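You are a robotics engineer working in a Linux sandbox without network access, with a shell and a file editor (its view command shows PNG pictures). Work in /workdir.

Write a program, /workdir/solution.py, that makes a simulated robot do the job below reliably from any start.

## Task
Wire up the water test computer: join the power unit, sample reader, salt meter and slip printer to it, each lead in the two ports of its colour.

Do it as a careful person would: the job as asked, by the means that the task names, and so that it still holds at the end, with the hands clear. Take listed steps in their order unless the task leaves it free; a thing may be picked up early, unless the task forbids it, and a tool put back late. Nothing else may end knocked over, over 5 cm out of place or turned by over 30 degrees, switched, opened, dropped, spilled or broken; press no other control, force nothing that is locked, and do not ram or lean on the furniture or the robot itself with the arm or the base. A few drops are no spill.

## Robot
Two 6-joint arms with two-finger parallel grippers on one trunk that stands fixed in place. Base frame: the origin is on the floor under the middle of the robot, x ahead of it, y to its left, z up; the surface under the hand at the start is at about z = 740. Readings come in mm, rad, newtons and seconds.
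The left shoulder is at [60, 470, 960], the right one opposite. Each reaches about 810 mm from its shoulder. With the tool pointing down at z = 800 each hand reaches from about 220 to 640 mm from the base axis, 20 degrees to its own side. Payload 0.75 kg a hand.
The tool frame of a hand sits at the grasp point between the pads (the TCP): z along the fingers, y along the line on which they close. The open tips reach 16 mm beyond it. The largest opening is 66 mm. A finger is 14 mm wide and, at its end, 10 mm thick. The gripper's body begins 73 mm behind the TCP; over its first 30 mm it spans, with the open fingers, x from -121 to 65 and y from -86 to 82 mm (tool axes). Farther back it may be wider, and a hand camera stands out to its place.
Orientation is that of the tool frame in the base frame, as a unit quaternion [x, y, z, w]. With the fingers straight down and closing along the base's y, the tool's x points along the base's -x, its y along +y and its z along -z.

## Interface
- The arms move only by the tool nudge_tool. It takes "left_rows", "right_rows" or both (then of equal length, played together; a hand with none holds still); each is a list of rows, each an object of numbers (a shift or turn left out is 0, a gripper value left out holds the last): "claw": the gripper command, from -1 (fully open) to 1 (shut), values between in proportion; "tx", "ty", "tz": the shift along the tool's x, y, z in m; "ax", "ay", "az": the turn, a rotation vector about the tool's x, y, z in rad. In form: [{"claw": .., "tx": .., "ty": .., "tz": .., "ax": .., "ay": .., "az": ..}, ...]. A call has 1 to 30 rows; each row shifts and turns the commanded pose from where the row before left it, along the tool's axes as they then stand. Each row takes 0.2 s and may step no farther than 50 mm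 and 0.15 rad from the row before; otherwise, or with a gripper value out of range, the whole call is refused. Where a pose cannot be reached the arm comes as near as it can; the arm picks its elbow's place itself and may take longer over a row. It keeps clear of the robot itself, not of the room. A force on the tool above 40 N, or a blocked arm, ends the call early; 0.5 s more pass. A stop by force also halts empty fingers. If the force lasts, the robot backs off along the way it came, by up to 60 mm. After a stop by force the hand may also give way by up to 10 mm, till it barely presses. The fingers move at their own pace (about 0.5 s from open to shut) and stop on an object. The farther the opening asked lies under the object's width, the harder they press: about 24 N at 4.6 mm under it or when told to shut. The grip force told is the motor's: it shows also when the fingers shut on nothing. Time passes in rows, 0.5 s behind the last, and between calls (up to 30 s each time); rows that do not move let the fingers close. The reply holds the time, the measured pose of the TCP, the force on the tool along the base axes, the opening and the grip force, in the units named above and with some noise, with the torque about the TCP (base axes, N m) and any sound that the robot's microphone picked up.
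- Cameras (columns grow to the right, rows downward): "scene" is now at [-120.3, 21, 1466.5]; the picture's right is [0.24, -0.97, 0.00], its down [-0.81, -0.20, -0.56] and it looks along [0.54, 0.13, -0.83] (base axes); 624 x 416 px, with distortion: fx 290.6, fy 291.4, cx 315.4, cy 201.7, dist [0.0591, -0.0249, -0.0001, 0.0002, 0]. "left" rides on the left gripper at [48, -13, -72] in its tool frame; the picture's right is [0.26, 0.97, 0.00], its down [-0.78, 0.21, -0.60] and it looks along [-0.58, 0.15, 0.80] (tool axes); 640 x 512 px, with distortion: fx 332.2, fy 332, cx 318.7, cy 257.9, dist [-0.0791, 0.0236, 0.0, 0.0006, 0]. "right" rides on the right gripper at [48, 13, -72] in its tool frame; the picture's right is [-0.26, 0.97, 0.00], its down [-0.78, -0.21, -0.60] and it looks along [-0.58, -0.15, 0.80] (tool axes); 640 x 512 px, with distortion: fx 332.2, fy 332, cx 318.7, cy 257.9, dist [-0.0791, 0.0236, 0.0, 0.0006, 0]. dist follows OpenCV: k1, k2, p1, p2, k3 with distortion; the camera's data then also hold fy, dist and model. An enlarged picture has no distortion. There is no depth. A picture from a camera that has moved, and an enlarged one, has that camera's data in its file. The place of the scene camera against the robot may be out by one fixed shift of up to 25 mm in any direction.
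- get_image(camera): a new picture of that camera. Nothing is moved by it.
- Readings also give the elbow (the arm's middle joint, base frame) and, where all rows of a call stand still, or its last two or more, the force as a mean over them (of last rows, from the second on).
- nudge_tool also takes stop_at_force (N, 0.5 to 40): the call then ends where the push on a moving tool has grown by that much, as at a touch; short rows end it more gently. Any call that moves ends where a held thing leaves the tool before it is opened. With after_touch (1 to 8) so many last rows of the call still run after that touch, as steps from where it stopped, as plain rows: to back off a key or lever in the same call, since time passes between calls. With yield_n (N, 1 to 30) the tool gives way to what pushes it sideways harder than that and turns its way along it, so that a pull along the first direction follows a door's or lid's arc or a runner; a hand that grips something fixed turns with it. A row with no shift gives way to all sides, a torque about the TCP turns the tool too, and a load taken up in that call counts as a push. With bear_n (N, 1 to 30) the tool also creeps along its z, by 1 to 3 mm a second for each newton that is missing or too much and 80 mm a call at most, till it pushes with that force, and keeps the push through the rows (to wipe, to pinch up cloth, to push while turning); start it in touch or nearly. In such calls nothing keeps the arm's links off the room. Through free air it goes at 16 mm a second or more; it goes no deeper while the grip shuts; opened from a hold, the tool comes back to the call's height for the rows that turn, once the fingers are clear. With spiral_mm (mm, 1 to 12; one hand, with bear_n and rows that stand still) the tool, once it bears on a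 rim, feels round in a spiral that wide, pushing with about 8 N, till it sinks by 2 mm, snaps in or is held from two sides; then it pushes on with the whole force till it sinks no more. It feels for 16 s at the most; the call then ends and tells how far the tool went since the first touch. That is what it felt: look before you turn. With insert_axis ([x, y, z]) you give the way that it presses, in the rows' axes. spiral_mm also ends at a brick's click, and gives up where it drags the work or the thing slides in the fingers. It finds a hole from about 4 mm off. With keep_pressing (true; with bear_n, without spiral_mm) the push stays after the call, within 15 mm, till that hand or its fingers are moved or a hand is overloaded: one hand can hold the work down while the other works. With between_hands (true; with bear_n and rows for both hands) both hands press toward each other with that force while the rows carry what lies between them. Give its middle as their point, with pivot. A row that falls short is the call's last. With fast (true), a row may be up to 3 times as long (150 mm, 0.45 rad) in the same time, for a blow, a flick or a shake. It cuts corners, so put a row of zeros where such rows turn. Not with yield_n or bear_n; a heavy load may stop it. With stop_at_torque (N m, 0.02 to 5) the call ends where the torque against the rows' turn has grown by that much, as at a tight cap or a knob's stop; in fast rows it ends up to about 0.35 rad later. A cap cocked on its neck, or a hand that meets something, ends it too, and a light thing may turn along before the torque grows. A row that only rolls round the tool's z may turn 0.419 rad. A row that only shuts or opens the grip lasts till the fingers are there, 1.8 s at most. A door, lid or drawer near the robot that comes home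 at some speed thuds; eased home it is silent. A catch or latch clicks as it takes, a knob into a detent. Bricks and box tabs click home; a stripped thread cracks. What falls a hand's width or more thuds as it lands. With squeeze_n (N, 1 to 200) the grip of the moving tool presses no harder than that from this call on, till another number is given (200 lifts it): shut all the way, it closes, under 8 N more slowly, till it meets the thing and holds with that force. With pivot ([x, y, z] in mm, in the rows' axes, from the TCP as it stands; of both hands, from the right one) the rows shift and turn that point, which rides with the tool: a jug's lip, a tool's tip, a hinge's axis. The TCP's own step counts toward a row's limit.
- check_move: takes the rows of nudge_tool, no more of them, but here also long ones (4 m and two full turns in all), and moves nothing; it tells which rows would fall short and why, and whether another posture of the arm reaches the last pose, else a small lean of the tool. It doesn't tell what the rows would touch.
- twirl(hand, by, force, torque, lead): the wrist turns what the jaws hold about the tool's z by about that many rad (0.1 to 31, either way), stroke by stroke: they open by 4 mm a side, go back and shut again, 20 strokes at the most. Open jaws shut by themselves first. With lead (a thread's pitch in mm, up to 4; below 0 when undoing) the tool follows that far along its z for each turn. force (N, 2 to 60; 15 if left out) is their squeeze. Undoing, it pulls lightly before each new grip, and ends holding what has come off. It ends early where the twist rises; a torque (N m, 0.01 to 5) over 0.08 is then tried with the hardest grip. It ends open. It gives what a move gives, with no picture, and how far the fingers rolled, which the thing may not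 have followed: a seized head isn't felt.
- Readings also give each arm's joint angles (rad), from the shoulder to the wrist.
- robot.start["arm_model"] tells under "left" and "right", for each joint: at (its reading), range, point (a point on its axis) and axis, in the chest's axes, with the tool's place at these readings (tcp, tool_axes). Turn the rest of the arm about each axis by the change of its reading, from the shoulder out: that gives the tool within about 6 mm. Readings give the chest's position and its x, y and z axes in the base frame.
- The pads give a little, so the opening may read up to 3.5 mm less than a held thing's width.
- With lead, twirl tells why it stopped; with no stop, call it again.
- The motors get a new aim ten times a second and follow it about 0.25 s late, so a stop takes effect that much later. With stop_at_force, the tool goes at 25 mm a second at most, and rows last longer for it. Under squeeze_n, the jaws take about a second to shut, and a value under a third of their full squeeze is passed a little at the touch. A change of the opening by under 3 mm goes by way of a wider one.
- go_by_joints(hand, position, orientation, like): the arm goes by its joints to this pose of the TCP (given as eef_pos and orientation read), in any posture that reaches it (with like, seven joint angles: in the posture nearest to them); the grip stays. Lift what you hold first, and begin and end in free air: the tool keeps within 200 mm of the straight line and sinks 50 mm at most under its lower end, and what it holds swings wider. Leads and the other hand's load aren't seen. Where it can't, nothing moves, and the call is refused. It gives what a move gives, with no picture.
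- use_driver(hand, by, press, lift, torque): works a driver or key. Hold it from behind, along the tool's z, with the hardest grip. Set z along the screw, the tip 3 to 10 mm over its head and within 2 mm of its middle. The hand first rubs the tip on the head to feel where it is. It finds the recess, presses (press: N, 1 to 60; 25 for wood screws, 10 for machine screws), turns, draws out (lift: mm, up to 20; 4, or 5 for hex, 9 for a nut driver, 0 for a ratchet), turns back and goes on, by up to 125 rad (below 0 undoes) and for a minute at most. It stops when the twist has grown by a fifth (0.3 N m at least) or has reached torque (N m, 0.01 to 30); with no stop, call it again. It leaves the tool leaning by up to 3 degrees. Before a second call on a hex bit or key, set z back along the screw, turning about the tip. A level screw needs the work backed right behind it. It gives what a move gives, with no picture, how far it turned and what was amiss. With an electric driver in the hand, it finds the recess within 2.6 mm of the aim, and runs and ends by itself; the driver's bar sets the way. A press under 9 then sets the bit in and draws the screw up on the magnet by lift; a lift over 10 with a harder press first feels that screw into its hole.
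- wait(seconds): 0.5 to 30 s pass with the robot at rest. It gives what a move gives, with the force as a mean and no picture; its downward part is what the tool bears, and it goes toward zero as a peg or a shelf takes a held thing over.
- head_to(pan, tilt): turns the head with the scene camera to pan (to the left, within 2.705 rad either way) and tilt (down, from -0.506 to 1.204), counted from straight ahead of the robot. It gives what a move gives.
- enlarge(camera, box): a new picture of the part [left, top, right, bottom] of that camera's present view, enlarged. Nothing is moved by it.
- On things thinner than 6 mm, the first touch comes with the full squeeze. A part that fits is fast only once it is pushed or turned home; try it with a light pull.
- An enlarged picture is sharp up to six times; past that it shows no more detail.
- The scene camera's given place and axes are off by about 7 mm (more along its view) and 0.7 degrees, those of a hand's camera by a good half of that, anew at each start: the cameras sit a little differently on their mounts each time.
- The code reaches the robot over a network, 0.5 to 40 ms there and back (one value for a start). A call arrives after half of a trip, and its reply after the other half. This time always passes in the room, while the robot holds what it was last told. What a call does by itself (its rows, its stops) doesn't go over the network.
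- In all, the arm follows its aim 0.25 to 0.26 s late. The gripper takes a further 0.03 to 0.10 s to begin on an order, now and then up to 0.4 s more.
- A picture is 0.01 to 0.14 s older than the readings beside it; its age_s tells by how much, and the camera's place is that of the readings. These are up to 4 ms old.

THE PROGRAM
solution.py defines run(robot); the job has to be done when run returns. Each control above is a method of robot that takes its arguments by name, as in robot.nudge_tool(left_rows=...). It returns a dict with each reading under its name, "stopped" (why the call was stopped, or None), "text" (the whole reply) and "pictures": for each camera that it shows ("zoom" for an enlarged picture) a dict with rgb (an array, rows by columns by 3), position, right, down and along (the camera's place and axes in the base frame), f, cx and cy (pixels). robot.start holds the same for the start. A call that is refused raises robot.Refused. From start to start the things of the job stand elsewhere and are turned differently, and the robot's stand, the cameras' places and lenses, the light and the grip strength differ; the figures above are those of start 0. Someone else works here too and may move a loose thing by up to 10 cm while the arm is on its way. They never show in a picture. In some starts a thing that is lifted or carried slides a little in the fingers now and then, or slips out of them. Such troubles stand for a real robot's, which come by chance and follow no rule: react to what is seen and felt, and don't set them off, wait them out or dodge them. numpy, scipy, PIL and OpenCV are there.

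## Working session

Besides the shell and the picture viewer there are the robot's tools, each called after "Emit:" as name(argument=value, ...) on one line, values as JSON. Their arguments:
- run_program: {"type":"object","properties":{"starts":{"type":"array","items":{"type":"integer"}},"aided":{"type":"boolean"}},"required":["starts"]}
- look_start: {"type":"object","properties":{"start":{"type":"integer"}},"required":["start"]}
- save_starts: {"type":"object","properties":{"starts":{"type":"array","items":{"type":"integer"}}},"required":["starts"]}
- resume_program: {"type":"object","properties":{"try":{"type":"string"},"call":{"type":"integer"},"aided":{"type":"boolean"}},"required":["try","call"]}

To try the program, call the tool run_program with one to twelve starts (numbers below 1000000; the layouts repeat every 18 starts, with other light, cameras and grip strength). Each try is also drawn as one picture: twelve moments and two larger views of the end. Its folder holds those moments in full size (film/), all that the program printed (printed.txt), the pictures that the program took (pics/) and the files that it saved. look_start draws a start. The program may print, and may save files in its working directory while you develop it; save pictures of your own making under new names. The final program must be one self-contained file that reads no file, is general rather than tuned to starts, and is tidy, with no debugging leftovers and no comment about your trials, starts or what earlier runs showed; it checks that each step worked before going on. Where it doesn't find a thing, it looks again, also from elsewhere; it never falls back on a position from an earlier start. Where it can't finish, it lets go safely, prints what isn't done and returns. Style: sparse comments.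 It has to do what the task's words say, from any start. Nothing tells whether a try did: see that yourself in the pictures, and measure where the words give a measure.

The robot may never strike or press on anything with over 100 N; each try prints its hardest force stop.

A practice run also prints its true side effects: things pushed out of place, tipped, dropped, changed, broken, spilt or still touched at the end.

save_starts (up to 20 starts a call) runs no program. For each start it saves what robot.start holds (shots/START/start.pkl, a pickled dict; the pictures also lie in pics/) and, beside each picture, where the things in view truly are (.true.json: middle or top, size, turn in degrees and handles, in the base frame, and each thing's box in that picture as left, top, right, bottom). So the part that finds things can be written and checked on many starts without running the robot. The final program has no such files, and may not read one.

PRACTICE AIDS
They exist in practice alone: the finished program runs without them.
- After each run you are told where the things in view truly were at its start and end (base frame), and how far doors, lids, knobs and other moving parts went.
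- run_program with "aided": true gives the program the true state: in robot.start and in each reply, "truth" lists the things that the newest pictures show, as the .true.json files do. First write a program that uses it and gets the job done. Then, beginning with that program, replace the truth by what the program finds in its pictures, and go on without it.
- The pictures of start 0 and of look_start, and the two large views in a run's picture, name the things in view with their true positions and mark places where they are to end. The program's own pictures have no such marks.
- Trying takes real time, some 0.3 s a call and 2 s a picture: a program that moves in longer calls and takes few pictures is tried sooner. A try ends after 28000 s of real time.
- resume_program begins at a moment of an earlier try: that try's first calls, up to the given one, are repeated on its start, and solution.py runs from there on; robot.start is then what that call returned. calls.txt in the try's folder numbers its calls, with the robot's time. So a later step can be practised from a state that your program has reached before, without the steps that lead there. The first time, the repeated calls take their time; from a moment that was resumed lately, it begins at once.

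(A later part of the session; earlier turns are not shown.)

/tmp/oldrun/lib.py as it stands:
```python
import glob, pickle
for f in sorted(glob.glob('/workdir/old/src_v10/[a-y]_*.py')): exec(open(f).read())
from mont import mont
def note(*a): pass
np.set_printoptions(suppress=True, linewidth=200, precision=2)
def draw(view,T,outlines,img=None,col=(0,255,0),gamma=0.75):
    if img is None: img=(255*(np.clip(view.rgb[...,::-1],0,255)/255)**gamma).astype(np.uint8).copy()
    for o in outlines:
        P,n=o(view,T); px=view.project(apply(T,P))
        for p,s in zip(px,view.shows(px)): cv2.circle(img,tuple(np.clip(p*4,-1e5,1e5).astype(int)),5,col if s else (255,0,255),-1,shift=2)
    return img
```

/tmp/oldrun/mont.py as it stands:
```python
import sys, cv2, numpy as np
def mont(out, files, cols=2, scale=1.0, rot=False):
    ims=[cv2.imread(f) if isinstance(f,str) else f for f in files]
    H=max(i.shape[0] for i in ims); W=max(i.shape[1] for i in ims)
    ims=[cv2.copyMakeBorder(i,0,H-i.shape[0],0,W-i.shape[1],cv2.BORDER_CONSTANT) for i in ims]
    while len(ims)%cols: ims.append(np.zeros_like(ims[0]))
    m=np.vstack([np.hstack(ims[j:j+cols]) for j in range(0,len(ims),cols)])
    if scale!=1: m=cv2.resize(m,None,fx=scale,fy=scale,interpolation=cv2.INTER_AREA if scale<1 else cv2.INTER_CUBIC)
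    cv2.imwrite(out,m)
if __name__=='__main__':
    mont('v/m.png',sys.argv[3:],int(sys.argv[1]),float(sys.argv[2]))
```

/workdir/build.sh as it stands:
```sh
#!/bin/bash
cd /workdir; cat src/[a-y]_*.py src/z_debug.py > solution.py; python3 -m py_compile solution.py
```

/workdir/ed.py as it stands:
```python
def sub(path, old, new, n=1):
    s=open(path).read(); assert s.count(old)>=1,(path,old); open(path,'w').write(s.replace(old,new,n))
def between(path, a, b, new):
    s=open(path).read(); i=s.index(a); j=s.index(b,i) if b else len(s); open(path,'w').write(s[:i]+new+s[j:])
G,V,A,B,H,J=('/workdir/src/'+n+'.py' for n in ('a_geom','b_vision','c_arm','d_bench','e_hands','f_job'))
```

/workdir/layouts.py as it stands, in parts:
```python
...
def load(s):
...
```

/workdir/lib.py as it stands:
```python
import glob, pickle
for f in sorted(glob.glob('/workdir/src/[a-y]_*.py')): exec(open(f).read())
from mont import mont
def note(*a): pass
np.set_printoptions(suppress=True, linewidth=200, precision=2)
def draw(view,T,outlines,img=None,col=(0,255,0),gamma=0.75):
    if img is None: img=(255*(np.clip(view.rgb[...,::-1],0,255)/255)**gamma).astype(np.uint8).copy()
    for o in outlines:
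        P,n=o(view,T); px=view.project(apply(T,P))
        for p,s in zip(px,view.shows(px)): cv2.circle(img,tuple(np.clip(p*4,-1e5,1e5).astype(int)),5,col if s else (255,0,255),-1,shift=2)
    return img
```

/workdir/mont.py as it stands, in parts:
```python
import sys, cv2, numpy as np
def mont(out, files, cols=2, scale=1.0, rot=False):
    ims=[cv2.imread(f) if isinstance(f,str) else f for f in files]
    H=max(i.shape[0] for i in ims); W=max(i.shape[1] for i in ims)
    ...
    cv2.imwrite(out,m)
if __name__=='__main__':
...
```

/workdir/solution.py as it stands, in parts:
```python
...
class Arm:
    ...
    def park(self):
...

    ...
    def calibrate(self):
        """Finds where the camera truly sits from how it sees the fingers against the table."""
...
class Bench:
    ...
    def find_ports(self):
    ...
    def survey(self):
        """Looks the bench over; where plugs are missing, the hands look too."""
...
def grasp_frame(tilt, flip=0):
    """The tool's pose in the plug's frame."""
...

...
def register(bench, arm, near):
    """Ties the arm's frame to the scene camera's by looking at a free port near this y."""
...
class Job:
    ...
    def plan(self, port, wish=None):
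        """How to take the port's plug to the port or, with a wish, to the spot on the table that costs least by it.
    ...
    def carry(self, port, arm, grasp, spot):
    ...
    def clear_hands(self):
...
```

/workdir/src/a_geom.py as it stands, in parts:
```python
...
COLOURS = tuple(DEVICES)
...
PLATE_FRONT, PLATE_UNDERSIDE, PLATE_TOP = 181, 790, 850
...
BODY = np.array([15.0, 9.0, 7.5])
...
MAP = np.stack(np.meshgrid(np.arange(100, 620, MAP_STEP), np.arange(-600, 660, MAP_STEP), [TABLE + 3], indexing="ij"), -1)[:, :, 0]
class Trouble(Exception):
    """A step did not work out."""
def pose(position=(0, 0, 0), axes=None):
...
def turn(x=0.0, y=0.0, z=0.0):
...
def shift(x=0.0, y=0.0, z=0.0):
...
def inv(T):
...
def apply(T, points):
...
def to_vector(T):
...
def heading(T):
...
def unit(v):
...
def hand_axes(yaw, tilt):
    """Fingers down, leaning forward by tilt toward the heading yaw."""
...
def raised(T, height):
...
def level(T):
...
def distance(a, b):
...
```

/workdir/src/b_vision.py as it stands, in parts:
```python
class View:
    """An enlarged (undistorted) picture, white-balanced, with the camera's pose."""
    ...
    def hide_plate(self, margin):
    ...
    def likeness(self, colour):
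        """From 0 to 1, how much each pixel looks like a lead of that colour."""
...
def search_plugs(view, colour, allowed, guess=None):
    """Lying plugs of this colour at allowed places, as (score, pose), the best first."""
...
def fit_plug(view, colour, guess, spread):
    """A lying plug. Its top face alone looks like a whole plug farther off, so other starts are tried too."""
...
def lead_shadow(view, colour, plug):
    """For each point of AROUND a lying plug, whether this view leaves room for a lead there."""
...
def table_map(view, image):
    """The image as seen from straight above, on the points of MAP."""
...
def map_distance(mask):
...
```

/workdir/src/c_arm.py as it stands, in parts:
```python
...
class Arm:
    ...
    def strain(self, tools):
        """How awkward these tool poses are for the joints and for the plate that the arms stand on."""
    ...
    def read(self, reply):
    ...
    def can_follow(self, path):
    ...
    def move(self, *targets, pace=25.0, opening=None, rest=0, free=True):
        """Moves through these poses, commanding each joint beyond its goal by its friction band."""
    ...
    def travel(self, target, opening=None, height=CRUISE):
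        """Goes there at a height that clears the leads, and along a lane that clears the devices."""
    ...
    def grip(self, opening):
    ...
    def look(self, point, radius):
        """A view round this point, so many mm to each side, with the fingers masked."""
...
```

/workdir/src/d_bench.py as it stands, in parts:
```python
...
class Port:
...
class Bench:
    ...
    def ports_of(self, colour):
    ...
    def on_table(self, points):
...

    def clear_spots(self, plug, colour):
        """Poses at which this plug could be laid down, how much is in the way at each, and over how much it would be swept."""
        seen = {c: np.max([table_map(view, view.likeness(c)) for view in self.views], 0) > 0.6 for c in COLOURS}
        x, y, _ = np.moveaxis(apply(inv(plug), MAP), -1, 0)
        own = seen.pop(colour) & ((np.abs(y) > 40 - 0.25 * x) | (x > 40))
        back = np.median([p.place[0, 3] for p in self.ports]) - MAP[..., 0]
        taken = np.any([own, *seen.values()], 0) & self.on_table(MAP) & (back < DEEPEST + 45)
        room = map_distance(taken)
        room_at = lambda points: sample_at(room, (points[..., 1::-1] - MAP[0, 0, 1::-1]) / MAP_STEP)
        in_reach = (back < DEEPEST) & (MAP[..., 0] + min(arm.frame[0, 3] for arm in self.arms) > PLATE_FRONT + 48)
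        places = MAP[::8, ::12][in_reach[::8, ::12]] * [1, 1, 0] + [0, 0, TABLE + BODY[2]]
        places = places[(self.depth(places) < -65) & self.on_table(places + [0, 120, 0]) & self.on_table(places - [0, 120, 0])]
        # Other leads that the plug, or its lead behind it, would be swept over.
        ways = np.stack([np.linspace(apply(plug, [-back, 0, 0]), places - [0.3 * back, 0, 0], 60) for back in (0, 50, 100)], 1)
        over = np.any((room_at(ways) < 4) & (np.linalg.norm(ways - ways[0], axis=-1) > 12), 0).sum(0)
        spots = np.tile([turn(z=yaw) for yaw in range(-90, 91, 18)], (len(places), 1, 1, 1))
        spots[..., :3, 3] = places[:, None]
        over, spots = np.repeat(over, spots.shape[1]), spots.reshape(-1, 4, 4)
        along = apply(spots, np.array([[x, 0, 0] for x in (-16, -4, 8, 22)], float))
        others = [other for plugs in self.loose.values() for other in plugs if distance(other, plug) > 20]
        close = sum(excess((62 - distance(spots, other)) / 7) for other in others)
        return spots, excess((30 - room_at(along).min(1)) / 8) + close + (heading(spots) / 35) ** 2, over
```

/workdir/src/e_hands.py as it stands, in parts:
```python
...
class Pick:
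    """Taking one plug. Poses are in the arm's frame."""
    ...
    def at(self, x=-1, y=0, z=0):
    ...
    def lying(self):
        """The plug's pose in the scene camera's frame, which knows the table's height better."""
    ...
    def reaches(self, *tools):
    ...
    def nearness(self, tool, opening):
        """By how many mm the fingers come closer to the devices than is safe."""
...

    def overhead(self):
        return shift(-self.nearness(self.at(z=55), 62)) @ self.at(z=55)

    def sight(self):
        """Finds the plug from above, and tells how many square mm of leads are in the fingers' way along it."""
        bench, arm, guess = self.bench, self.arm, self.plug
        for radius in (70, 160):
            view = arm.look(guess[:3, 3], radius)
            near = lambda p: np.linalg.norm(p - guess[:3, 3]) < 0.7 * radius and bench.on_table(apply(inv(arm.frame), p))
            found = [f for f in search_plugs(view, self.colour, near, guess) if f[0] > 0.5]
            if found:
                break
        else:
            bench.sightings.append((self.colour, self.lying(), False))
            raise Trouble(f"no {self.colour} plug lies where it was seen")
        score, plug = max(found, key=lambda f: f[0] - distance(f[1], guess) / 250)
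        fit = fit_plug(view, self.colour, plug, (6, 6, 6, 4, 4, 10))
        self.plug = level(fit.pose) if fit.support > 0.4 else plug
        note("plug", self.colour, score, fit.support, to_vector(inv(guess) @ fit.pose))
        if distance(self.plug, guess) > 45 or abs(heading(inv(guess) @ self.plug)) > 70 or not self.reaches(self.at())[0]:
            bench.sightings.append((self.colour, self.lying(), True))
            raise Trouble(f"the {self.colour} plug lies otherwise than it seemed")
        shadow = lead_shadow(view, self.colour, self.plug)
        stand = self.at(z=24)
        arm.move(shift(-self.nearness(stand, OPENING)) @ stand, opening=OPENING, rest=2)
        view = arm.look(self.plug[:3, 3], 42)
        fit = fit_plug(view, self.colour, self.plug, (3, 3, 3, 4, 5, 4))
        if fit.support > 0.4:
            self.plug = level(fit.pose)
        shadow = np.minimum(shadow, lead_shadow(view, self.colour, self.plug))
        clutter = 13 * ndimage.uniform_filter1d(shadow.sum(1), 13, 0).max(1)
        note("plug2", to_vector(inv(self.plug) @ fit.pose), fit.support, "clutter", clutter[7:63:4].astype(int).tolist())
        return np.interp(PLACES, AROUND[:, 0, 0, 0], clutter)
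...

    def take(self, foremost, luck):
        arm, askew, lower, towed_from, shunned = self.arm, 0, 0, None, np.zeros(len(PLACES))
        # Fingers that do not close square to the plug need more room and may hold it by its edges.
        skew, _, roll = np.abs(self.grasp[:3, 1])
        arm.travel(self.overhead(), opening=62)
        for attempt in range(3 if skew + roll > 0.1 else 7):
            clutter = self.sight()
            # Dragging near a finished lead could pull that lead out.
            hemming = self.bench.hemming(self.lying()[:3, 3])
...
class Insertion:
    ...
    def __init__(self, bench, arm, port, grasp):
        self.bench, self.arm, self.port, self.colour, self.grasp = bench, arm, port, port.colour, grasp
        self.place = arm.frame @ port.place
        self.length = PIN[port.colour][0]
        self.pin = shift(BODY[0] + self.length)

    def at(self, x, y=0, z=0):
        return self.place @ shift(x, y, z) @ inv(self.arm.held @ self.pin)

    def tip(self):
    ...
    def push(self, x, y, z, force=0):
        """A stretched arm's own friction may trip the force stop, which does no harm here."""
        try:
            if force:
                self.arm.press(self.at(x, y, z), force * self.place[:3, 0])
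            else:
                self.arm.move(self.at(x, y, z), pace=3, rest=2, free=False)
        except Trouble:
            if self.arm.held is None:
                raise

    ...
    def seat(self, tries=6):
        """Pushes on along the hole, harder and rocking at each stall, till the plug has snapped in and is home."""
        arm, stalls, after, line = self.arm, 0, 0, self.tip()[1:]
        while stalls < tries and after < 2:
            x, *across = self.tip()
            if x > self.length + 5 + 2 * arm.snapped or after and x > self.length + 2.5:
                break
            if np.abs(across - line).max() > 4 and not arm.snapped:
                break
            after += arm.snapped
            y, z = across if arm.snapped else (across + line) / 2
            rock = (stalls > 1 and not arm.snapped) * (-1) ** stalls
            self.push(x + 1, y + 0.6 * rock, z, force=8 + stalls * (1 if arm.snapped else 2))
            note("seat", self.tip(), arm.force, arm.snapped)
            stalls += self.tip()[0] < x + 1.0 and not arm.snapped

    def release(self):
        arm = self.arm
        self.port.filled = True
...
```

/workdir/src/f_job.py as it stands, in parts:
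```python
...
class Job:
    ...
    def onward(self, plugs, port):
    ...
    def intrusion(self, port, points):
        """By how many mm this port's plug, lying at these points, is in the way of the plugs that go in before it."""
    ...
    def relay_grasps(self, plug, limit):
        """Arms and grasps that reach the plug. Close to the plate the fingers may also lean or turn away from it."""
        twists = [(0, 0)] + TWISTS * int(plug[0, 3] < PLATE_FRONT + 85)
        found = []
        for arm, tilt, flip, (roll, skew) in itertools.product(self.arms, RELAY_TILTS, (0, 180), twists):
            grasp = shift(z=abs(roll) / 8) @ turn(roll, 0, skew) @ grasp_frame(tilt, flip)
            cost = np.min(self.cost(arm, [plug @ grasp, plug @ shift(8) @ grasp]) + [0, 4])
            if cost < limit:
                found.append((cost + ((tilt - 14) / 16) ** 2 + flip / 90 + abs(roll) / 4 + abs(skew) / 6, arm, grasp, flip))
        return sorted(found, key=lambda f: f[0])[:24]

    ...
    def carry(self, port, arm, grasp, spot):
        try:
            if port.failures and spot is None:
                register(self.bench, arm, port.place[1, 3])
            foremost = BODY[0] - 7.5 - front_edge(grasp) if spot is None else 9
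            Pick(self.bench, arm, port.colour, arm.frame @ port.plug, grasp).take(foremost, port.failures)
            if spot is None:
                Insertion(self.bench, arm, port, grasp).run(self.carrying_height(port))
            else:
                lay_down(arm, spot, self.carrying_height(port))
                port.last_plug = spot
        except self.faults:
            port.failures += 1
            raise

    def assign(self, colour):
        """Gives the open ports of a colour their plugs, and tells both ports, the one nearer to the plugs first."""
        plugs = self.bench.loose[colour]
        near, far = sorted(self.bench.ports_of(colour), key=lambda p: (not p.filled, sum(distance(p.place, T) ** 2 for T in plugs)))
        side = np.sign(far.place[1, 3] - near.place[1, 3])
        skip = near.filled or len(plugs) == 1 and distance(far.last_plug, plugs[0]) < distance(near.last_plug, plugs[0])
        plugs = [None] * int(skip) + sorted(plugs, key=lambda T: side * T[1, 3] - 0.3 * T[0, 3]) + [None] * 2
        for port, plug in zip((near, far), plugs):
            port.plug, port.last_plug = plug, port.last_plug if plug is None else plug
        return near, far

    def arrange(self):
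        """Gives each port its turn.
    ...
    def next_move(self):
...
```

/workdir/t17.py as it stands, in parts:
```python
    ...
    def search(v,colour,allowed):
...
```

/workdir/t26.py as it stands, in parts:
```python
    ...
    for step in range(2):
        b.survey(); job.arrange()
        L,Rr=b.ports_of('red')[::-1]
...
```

```bash
cd /workdir && python3 - <<'E'
from ed import *
sub(H,'''        self.pin = shift(BODY[0] + self.length)

''','''        self.pin = shift(BODY[0] + self.length)
        # The joints' friction turns a push outward, so it is aimed inward by this share.
        self.veer = -0.1 * arm.sign

''')
sub(H,"force * self.place[:3, 0])","force * self.place[:3, :3] @ [1, self.veer, 0])")
sub(H,'''            stalls += self.tip()[0] < x + 1.0 and not arm.snapped
''','''            stalls += self.tip()[0] < x + 1.0 and not arm.snapped
        if not arm.snapped:
            self.veer = np.clip(self.veer - (self.tip()[1] - line[0]) / 22, -0.5, 0.5)
''')
between(H,"    def overhead(self):","        shadow = lead_shadow(view, self.colour, self.plug)\n",'''    def overhead(self):
        """A stand clear of the devices from which the whole plug is in view, however far the hand leans."""
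        rise = 18 / max(-self.at()[2, 0], 18 / 55)
        stand = self.at(z=rise) @ shift(z=rise - 55)
        return shift(-self.nearness(stand, 62)) @ stand

    def find(self):
        """Finds the plug from above, and gives the view."""
        bench, arm, guess = self.bench, self.arm, self.plug
        for radius in (70, 160):
            view = arm.look(guess[:3, 3], radius)
            near = lambda p: np.linalg.norm(p - guess[:3, 3]) < 0.7 * radius and bench.on_table(apply(inv(arm.frame), p))
            found = [f for f in search_plugs(view, self.colour, near, guess) if f[0] > 0.5]
            if found:
                break
        else:
            bench.sightings.append((self.colour, self.lying(), False))
            raise Trouble(f"no {self.colour} plug lies where it was seen")
        score, plug = max(found, key=lambda f: f[0] - distance(f[1], guess) / 250)
        fit = fit_plug(view, self.colour, plug, (6, 6, 6, 4, 4, 10))
        self.plug = level(fit.pose) if fit.support > 0.4 else plug
        note("plug", self.colour, score, fit.support, to_vector(inv(guess) @ fit.pose))
        return view

    def sight(self):
        """Finds the plug from above and from close by, and tells how many square mm of leads are in the fingers' way along it."""
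        arm, guess = self.arm, self.plug
        view = self.find()
        if distance(self.plug, guess) > 45 or abs(heading(inv(guess) @ self.plug)) > 70 or not self.reaches(self.at())[0]:
            self.bench.sightings.append((self.colour, self.lying(), True))
            raise Trouble(f"the {self.colour} plug lies otherwise than it seemed")
''')
sub(H,'''    def take(self, foremost, luck):''','''    def drag(self, way):
        """Slides a plug that the fingers cannot get round this way, with their shut tips on its back."""
        arm, axes = self.arm, self.plug[:3, :3]
        for _ in range(2):
            arm.travel(self.overhead(), opening=50)
            self.find()
            self.plug = pose(self.plug[:3, 3], axes)
        arm.grip(0)
        arm.move(self.at(z=15), rest=1)
        for depth in (0, 3, 6, 9):
            touch = self.at(z=-depth)
            arm.move(touch, pace=5, rest=2, free=False)
            note("drag", arm.tool[:3, 3] - touch[:3, 3], arm.force)
            if arm.tool[2, 3] > touch[2, 3] + 2:
                break
        arm.move(pose(way / 2) @ touch, pose(way) @ touch, pace=5, free=False)
        note("dragged", arm.tool[:3, 3] - touch[:3, 3], arm.force)
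        arm.move(raised(arm.tool, 40))

    def take(self, foremost, luck):''')
sub(J,'''    def assign(self, colour):''','''    def drag_out(self, port):
        """Drags the port's plug from the plate's edge or from a device's face toward the open table."""
        bench, plug = self.bench, port.plug
        bench.sightings = [s for s in bench.sightings if s[0] != port.colour]
        way = np.array([np.clip(-bench.depth(plug[:3, 3]) - 130, -60, 70), 0, 0])
        ways = []
        for arm, tilt, yaw, aside in itertools.product(self.arms, (-25, -15, 0, 20, 32), (-25, 0, 25), (0, 5)):
            tool = pose(plug[:3, 3] + aside * unit(way) + [0, 0, BODY[2]]) @ hand_axes(yaw, tilt) @ shift(z=-16)
            ways.append((bench.strain(arm, [tool, pose(way) @ tool]).sum() + abs(yaw) / 25 + aside, arm, tool))
        for cost, arm, tool in sorted(ways, key=lambda w: w[0])[:15]:
            start = arm.frame @ tool
            if cost < 100 and arm.can_follow([raised(pose(way) @ start, 60), start, pose(way) @ start]):
                note("DRAG", str(port), plug, arm.side, cost, tool[:3, 2] * 10, way)
                return Pick(bench, arm, port.colour, arm.frame @ plug, inv(plug) @ tool).drag(way)

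    def assign(self, colour):''')
sub(J,'''            port.failures += 1
            raise Trouble(f"no arm reaches the {port.colour} plug")''','''            port.failures += 1
            self.drag_out(port)
            raise Trouble(f"no arm could grip the {port.colour} plug where it lay")''')
sub(J,"np.min(self.cost(arm, [plug @ grasp, plug @ shift(8) @ grasp]) + [0, 4])","np.min(self.cost(arm, [plug @ shift(x) @ grasp for x in (0, 8, -6)]) + [0, 4, 2])")
sub(B,"np.array([[x, 0, 0] for x in (-16, -4, 8, 22)], float)","np.array([[-16, 0, 0], [-4, 0, 0], [8, 0, 0], [24, -8, 0], [24, 8, 0]], float)")
E
./build.sh; cp v/m.png /dev/null; timeout 500 python3 t25.py 1 7 2 13 8 | cut -c1-300
```

```text
 1 redLw(196,-249,0°r20) redLw(220,-213,0°r0) yelRw(136,-159,0°r14) redR bluRw(192,110,0°l14) bluL blaLw(84,146,18°l14) blaR blaL yelL yelR bluR redLr(153,-69,18°r0) redL
 7 redLw(198,-132,0°r-15) redRr(109,-420,-72°r-7) redR bluRw(78,84,0°l20) bluRw(66,-42,-18°l20) bluL blaR blaL yelLr(90,12,0°l14) yelL yelRr(162,-60,0°r-7) yelR bluR redLr(162,-42,0°r-15) redL
 2 redLw(173,-213,0°r14) redLw(197,-213,0°r0) redR bluRw(197,129,0°l14) bluL blaLw(113,147,0°l14) blaR blaL yelL yelR bluRr(125,3,0°l14) bluR redLr(137,-51,-18°r0) redL
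13 redLw(197,-118,0°r14) redR bluRw(198,223,0°l14) bluL blaLw(66,205,0°l26) blaRw(146,151,0°l14) yelRw(72,-154,0°r14) yelLr(100,-28,-18°l14) yelL yelR blaLw(66,169,0°l20) blaR blaL bluRr(124,-10,0°l0) bluR redLr(137,-64,-18°r14) redL
 8 redR bluRw(224,195,0°l0) bluL yelL yelR blaR blaL bluRr(122,-2,-18°l0) bluR redLr(134,-56,-18°r14) redL
```

```bash
cd /workdir && cat lib.py | head -20; cat > t42.py <<'E'
# replay of next_move from the saved surveys: t42.py run call [call...]
from layouts import *
import lib,sys,re,glob
class R:
    Refused=Exception
    def check_move(self,**k): return {'text':''}
run=sys.argv[1]; L=open(f'runs/{run}/log.txt').read().split('\n')
PP=lambda l:[pose((float(x),float(y),float(z)+.5))@turn(z=float(h)) for x,y,z,h in re.findall(r'<(\S+) (\S+) (\S+) y(\S+)>',l)]
for call in map(int,sys.argv[2:]):
    r=R(); r.start=pickle.load(open(f'shots/{int(run.split("start")[1])%18}/start.pkl','rb')); job=Job(r); b=job.bench
    ps=PP([l for l in L if ' ports (' in l][0]); b.ports=[Port(COLOURS[i//2],p) for i,p in enumerate(ps)]
    mid=np.median([p[1,3] for p in ps])
    for c in COLOURS: min(b.ports_of(c),key=lambda p:abs(p.place[1,3]-mid)).on_computer=True
    loose={}
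    for l in L:
        if not l.startswith('#'): continue
        n=int(l.split()[0][1:])
        if n>=call: break
        m=re.search(r'register (\w+) \[(.*)\]',l)
        if m: job.arms[m[1]=='right'].frame=pose([float(v) for v in m[2].split()])
        m=re.search(r'loose (\w+)',l)
        if m: loose[m[1]]=PP(l)
        m=re.search(r'plan (the \w+ port of the \w+( \w+)?) <',l)
        if m: cur=next(p for p in b.ports if str(p)==m[1])
        if 'snap' in l and 'heard' in l: cur.filled=True
    ns=[n for n in sorted(int(f.split('/s')[-1][:-4]) for f in glob.glob(f'runs/{run}/dbg/s*.pkl')) if n<call][-3:]
    b.views=[View(pickle.load(open(f'runs/{run}/dbg/s{n:03d}.pkl','rb'))) for n in ns]
    for v in b.views: v.hide_plate(-12)
    b.loose={c:loose[c][:sum(not p.filled for p in b.ports_of(c))] for c in COLOURS}; b.survey=lambda:0; job.untanglings=99
    lib.note=lambda *a:print('  ',*[("<%d %d y%d>"%(x[0,3],x[1,3],heading(x)) if isinstance(x,np.ndarray) and x.shape==(4,4) else "%.1f"%x if isinstance(x,float) else x) for x in a if not(isinstance(x,np.ndarray) and x.ndim==1)])
    print(run,call); job.next_move()
E
python3 t42.py 042_start199 34 52 70; python3 t42.py 040_start181 39 57; python3 t42.py 042_start241 33 87 106 160
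```

```text
import glob, pickle
for f in sorted(glob.glob('/workdir/src/[a-y]_*.py')): exec(open(f).read())
from mont import mont
def note(*a): pass
np.set_printoptions(suppress=True, linewidth=200, precision=2)
def draw(view,T,outlines,img=None,col=(0,255,0),gamma=0.75):
    if img is None: img=(255*(np.clip(view.rgb[...,::-1],0,255)/255)**gamma).astype(np.uint8).copy()
    for o in outlines:
        P,n=o(view,T); px=view.project(apply(T,P))
        for p,s in zip(px,view.shows(px)): cv2.circle(img,tuple(np.clip(p*4,-1e5,1e5).astype(int)),5,col if s else (255,0,255),-1,shift=2)
    return img
042_start199 34
   plan the red port of the computer <419 -155 y-6> right tilt 26.0 cost 28.6 spot <292 -168 y0> wish
042_start199 52
   plan the red port of the computer <288 -162 y0> right tilt 14.0 cost 20.8 spot <280 -168 y0> wish
   not moved the red port of the computer 40.8
   plan the yellow port of the slip printer <353 -110 y-18> right tilt 14.0 cost 6.2 spot <352 -78 y0> wish
042_start199 70
   plan the red port of the computer <288 -162 y0> right tilt 0.0 cost 13.1 spot <256 -96 y0> wish
040_start181 39
   plan the red port of the computer <412 -134 y-3> right tilt 26.0 cost 25.8 spot <280 -150 y0> wish
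040_start181 57
   plan the red port of the computer <279 -147 y0> right tilt 0.0 cost 16.4 spot <256 -114 y0> wish
042_start241 33
   plan the red port of the computer <251 -205 y-6> right tilt -15.0 cost 25.3 spot <244 -222 y0> wish
   not moved the red port of the computer 38.9
   plan the red port of the salt meter <233 -358 y-6> right tilt -7.0 cost 14.0 spot <280 -348 y0> 
042_start241 87
   plan the blue port of the computer <388 138 y6> left tilt 20.0 cost 23.5 spot <364 102 y0> wish
042_start241 106
   plan the blue port of the computer <361 95 y-3> left tilt 20.0 cost 40.7 spot <364 84 y0> wish
   not moved the blue port of the computer 49.0
   plan the blue port of the sample reader <375 295 y6> left tilt 26.0 cost 0.2 spot None 
042_start241 160
   plan the red port of the computer <254 -202 y-21> right tilt -7.0 cost 26.4 spot <244 -222 y-18> wish
   not moved the red port of the computer 41.5
   plan the yellow port of the computer <370 37 y-36> left tilt 14.0 cost 7.3 spot <364 -6 y0> 
```

```bash
cd /workdir && python3 sq.py 042_start199 30 220; cp v/m.png v/a.png; python3 sq.py 040_start181 50 380; python3 -c "
import cv2,numpy as np
a=cv2.imread('v/a.png');b=cv2.imread('v/m.png'); cv2.imwrite('v/m.png',np.vstack([a[:340],b[:170],b[-340:]]))"
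```

```text
(no output)
```

View /workdir/v/m.png

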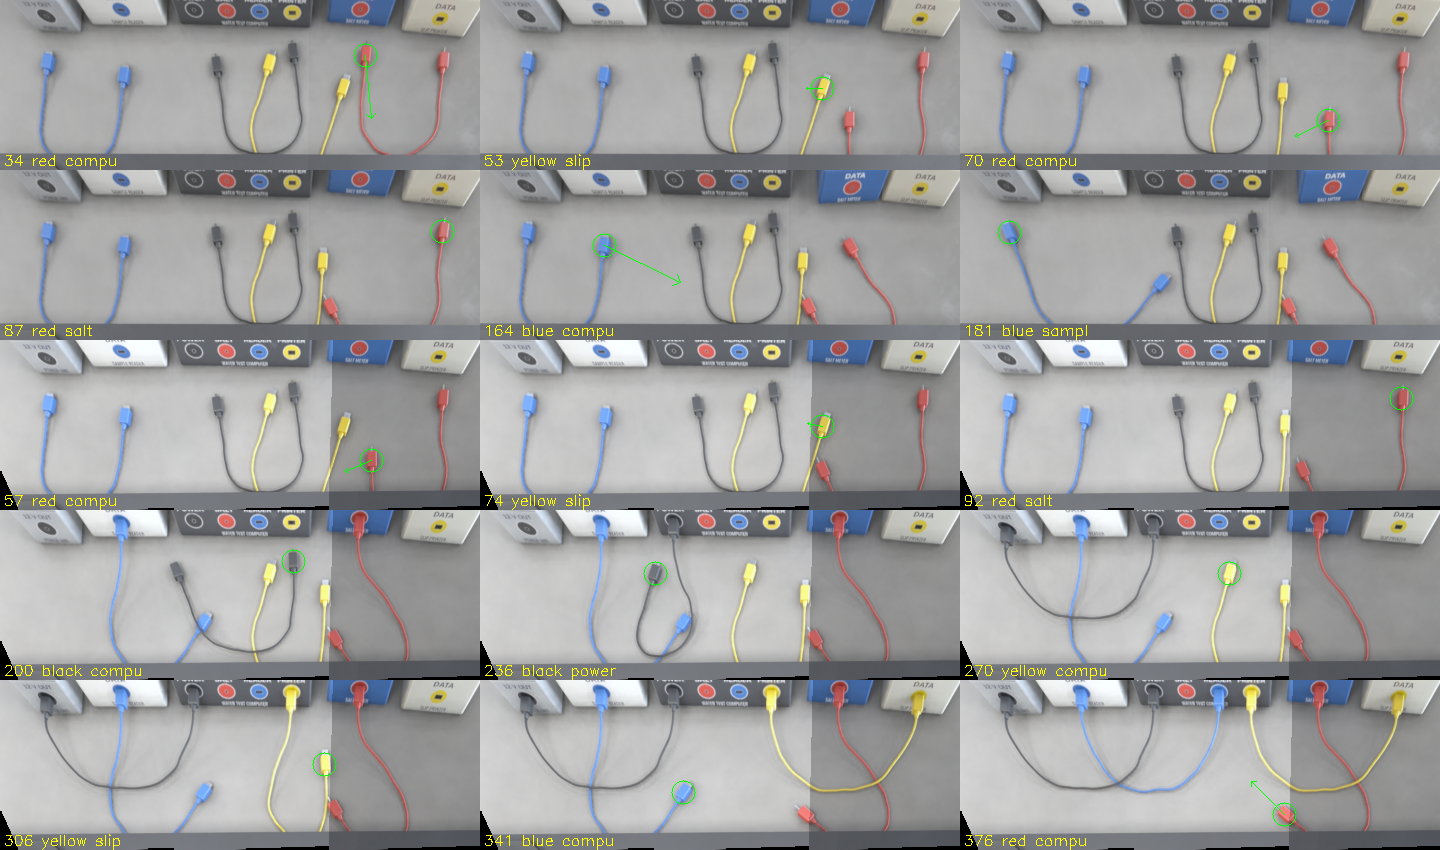

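```bash
cd /workdir && cat > t43.py <<'E'
import sys
exec(open('t42.py').read().replace("print(run,call); job.next_move()","job.arrange()"))
port=[p for p in b.ports_of('red') if p.on_computer][0]; plug=port.plug
spots,costs,swept=b.clear_spots(plug,'red')
sel=np.flatnonzero((np.abs(heading(spots))<1)&(spots[:,0,3]<270)&(spots[:,1,3]>-190)&(spots[:,1,3]<-70))
S=spots[sel]; intr=job.intrusion(port,S[:,:3,3]); on=job.onward(S,port)
gs=job.relay_grasps(plug,100)
st=np.min([c+2*job.cost(a,S@g) for c,a,g,f in gs],0)
for i,k in enumerate(sel): print(spots[k,:2,3],'room %.1f swept %d intr %.0f onward %.1f strain %.1f'%(costs[k],swept[k],intr[i],on[i],st[i]))
E
python3 t43.py 042_start199 70
```

```text
[ 256. -186.] room 2.1 swept 1 intr 46 onward 202.4 strain 1.5
[ 256. -168.] room 2.0 swept 1 intr 28 onward 175.5 strain 1.5
[ 256. -150.] room 2.1 swept 1 intr 10 onward 153.8 strain 1.5
[ 256. -132.] room 2.1 swept 1 intr 9 onward 137.4 strain 1.5
[ 256. -114.] room 2.1 swept 1 intr 7 onward 126.1 strain 1.5
[256. -96.] room 1.9 swept 0 intr 3 onward 119.9 strain 1.5
[256. -78.] room 13.1 swept 1 intr -1 onward 118.7 strain 1.5
[ 268. -186.] room 0.0 swept 1 intr 49 onward 191.2 strain 0.8
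[ 268. -168.] room 0.0 swept 1 intr 31 onward 164.6 strain 0.8
[ 268. -150.] room 0.0 swept 1 intr 21 onward 142.2 strain 0.8
[ 268. -132.] room 0.0 swept 1 intr 21 onward 125.0 strain 0.8
[ 268. -114.] room 0.0 swept 1 intr 19 onward 112.9 strain 0.8
[268. -96.] room 1.9 swept 1 intr 15 onward 5.8 strain 0.8
[268. -78.] room 13.1 swept 1 intr 11 onward 3.9 strain 0.8
```

```bash
cd /workdir && grep -n "def hide_plate" -A12 src/b_vision.py; grep -n "def likeness" -A22 src/b_vision.py; grep -n "^def table_map" -A12 src/b_vision.py; cat > t44.py <<'E'
import sys
ims=[]
for run,call in (('042_start199',70),('040_start181',57),('042_start241',106),('040_start205',60),('042_start200',50),('042_start206',60)):
    sys.argv=['',run,call]
    exec(open('t42.py').read().replace("print(run,call); job.next_move()","pass"))
    im=np.full(MAP.shape[:2]+(3,),255,np.uint8)
    for c,col in zip(COLOURS,((0,0,0),(255,80,0),(0,0,230),(0,190,220))): im[np.max([table_map(v,v.likeness(c)) for v in b.views],0)>0.6]=col
    im=im[40:270,60:760][::-1,::-1].copy(); cv2.putText(im,run,(3,18),0,.6,(0,120,0),2); ims.append(im)
mont('v/m.png',ims,2,1)
E
python3 t44.py
```

```text
47:    def hide_plate(self, margin):
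48-        eye = self.camera[:3, 3]
49-        edge = max(PLATE_FRONT + (PLATE_FRONT - eye[0]) * (z - TABLE) / (eye[2] - z) for z in (PLATE_TOP, PLATE_UNDERSIDE))
50-        pixels = np.moveaxis(np.indices(self.grey.shape)[::-1], 0, -1)
51-        self.hidden[self.at_height(pixels, TABLE)[..., 0] < edge + margin] = 255
52-
53-    def hide_fingers(self, tool, width):
54-        for side in (-1, 1):
55-            c = finger(side, width)
56-            pixels = self.project(apply(tool, np.vstack([c[:4], c[:4] + 1.5 * (c[4:] - c[:4])])))
57-            cv2.fillConvexPoly(self.hidden, cv2.convexHull(pixels.astype(np.int32)), 255)
58-        margin = int(1.0 * self.scale(tool[:3, 3])) | 1
59-        self.hidden = cv2.dilate(self.hidden, np.ones((margin, margin), np.uint8))
88:    def likeness(self, colour):
89-        """From 0 to 1, how much each pixel looks like a lead of that colour."""
90-        if colour != "black":
91-            return np.clip((self.tint(colour) / (self.rgb.max(2) + 15) - 0.12) / 0.2, 0, 1)
92-        scale = np.clip(self.scale(self.at_height(self.size / 2, TABLE)), 0.9, 6.8)
93-        span = int(6 * scale) | 1
94-        closed = lambda small: ndimage.grey_erosion(ndimage.grey_closing(np.pad(small, span), span)[span:-span, span:-span], 3)
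95-        shade = 1 - self.grey / (coarsely(closed, self.grey) + 1)
96-        bluish = self.bluish()
97-        bluish += np.minimum(coarsely(closed, -bluish), 0)
98-        # Blue things tinge the table round them.
99-        tinged = coarsely(lambda small: ndimage.gaussian_filter(small, scale), self.likeness("blue"))
100-        bluish = np.minimum(bluish, np.maximum(0.15 - 2 * tinged, 0.01))
101-        dull = np.clip((0.35 - np.ptp(self.rgb, axis=2) / (self.rgb.max(2) + 15)) / 0.1, 0, 1)
102-        return np.clip((np.maximum(shade, 0.22) + 4 * bluish - 0.46) / 0.16, 0, 1) * dull
103-
104-
105-def coarsely(work, image):
106-    """Does this work on the image at an eighth of its size."""
107-    small = cv2.resize(image, None, fx=0.125, fy=0.125, interpolation=cv2.INTER_AREA)
108-    return cv2.resize(work(small), image.shape[::-1], interpolation=cv2.INTER_LINEAR)
109-
110-
455:def table_map(view, image):
456-    """The image as seen from straight above, on the points of MAP."""
457-    return cv2.remap((image * (view.hidden == 0)).astype(np.float32), view.project(MAP).astype(np.float32), None,
458-                     cv2.INTER_LINEAR)
459-
460-
461-def map_distance(mask):
462-    return ndimage.distance_transform_edt(~mask) * MAP_STEP
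463-
464-
465-def search_gaps(view, colour, over, allowed):
466-    """Where the lead of this colour is broken by the lead of another that lies over it."""
467-    tint, grey = table_map(view, view.tint(colour)), table_map(view, view.grey)
```

View /workdir/v/m.png

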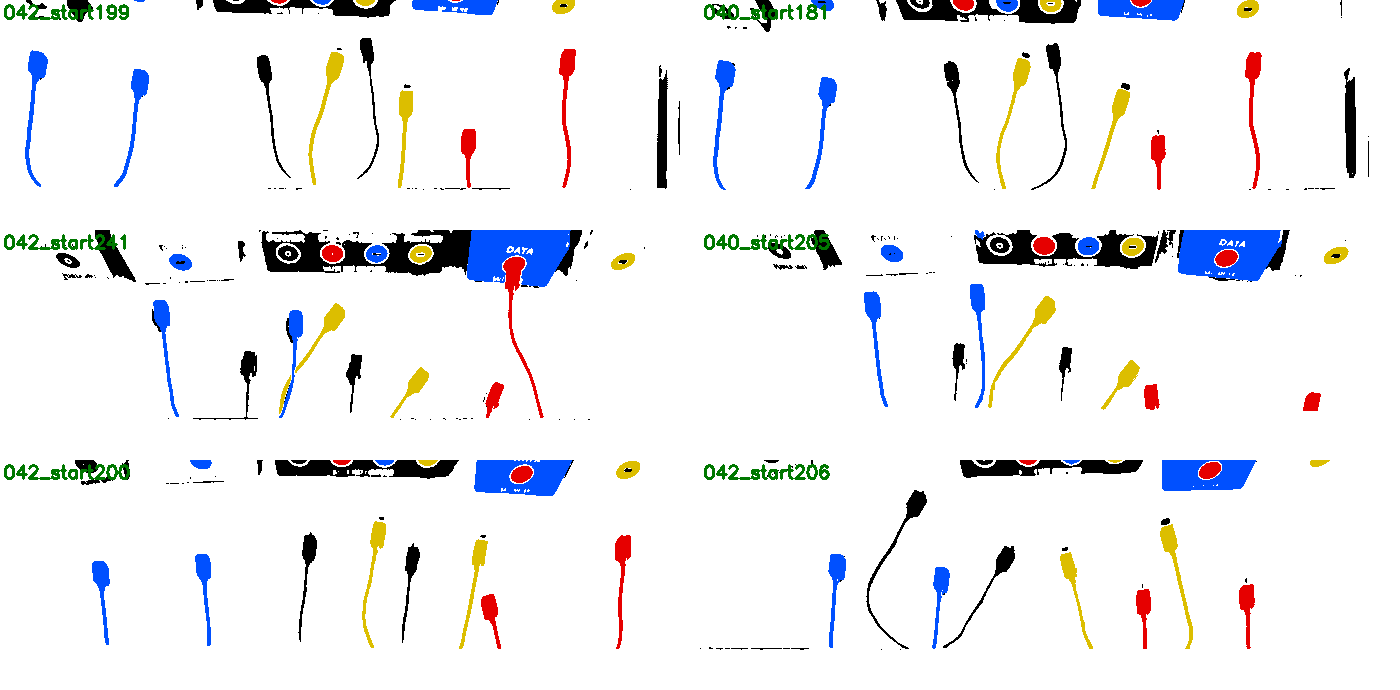

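```bash
cd /workdir && python3 - <<'E'
from ed import *
sub(B,'''    def clear_spots(self, plug, colour):''','''    def lead_maps(self):
        """Where each colour lies on the table. Pins, shadows and the plate's edge also look black, and are left out."""
        seen = {c: np.max([table_map(view, view.likeness(c)) for view in self.views], 0) > 0.6 for c in COLOURS}
        black = seen.pop("black") & (map_distance(np.any(list(seen.values()), 0)) > 10)
        return dict(seen, black=np.where(MAP[..., 0] < PLATE_FRONT + 85, ndimage.binary_opening(black, np.ones((3, 1))), black))

    def clear_spots(self, plug, colour):''')
sub(B,'''        seen = {c: np.max([table_map(view, view.likeness(c)) for view in self.views], 0) > 0.6 for c in COLOURS}
        x, y, _ =''','''        seen = self.lead_maps()
        x, y, _ =''')
E
python3 t42.py 042_start199 34 52 70; python3 t42.py 040_start181 39 57; python3 t42.py 042_start241 33 87 106 160 | sed 's/the \([a-z]*\) port of the/\1/'
```

```text
042_start199 34
   plan the red port of the computer <419 -155 y-6> right tilt 26.0 cost 28.6 spot <292 -168 y0> wish
042_start199 52
   plan the red port of the computer <288 -162 y0> right tilt 0.0 cost 12.3 spot <256 -132 y0> wish
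042_start199 70
   plan the red port of the computer <288 -162 y0> right tilt 0.0 cost 11.8 spot <256 -114 y0> wish
040_start181 39
   plan the red port of the computer <412 -134 y-3> right tilt 26.0 cost 25.8 spot <280 -150 y0> wish
040_start181 57
   plan the red port of the computer <279 -147 y0> right tilt 0.0 cost 16.4 spot <256 -114 y0> wish
042_start241 33
   plan red computer <251 -205 y-6> right tilt -15.0 cost 18.1 spot <244 -132 y0> wish
042_start241 87
   plan blue computer <388 138 y6> left tilt 20.0 cost 23.5 spot <364 102 y0> wish
042_start241 106
   plan blue computer <361 95 y-3> left tilt 20.0 cost 37.2 spot <364 102 y0> wish
   not moved blue computer 49.0
   plan blue sample reader <375 295 y6> left tilt 26.0 cost 0.2 spot None 
042_start241 160
   plan red computer <254 -202 y-21> right tilt -7.0 cost 19.3 spot <244 -132 y-18> wish
```

```bash
cd /workdir && cat > test_hook.py <<'E'

def _work(self):
    bench = self.bench
    for arm in self.arms: arm.park()
    for arm in self.arms: arm.calibrate(); arm.park()
    bench.find_ports()
    for arm in self.arms: register(bench, arm, 190 * arm.sign); arm.park()
    rng = np.random.default_rng(int(bench.ports[0].place[1, 3] * 100))
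    def look(): bench.sightings = []; bench.survey(); self.arrange()
    for colour in ("red", "blue"):
        for _ in range(4):
            look()
            first = next(p for p in bench.ports_of(colour) if not p.on_computer)
            if first.filled: break
            try: self.carry(*self.plan(first))
            except self.faults as t: note("TEST trouble", str(t)); self.clear_hands()
    for k, colour in enumerate(["red", "blue"] * 2):
        try:
            look()
            sign = 1 if colour == "red" else -1
            port = next(p for p in bench.ports_of(colour) if p.on_computer)
            first = next(p for p in bench.ports_of(colour) if not p.on_computer)
            if port.plug is None: continue
            port.relays, port.failures = [], 0
            if k < 2: want = pose((243, first.place[1, 3] + sign * 110, 747.5)) @ turn(z=sign * rng.uniform(65, 88))
            else: want = pose((first.place[0, 3] - 38, first.place[1, 3] + sign * 45, 747.5))
            ways = [(c + 2 * self.cost(arm, want @ g)[0], arm, g) for c, arm, g, flip in self.relay_grasps(port.plug, 100) if not flip and g[1, 1] > 0.9]
            if k < 2: ways += [(6 + self.cost(arm, [port.plug @ g, want @ g]).sum(), arm, g) for arm in self.arms for t in (-15, 0) for g in [shift(z=1.5) @ turn(12 * sign) @ grasp_frame(t)]]
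            c, arm, g = min(ways, key=lambda w: w[0])
            note("TEST bring", colour, port.plug, want, c, g[:3, 1])
            self.carry(port, arm, g, want)
            if k < 2:
                look(); y = port.plug[1, 3] - 5 * sign
                at = lambda x, z: pose((x, y + arm.frame[1, 3], z + arm.frame[2, 3])) @ hand_axes(0, -15) @ shift(z=-16)
                arm.travel(at(285, 800)); arm.grip(0); arm.move(at(285, 745), rest=2); arm.move(at(rng.uniform(205, 218), 745), pace=5); arm.move(at(275, 800)); arm.grip(62)
            look()
            note("TEST before", colour, port.plug, self.plan(port) is not None)
            self.drag_out(port)
            look()
            note("TEST after", colour, port.plug)
        except (*self.faults, TypeError) as t: note("TEST trouble", str(t)); self.clear_hands()
Job.work = _work
E
./build.sh && cat test_hook.py >> solution.py && python3 -c "import solution"
```

```text
(no output)
```

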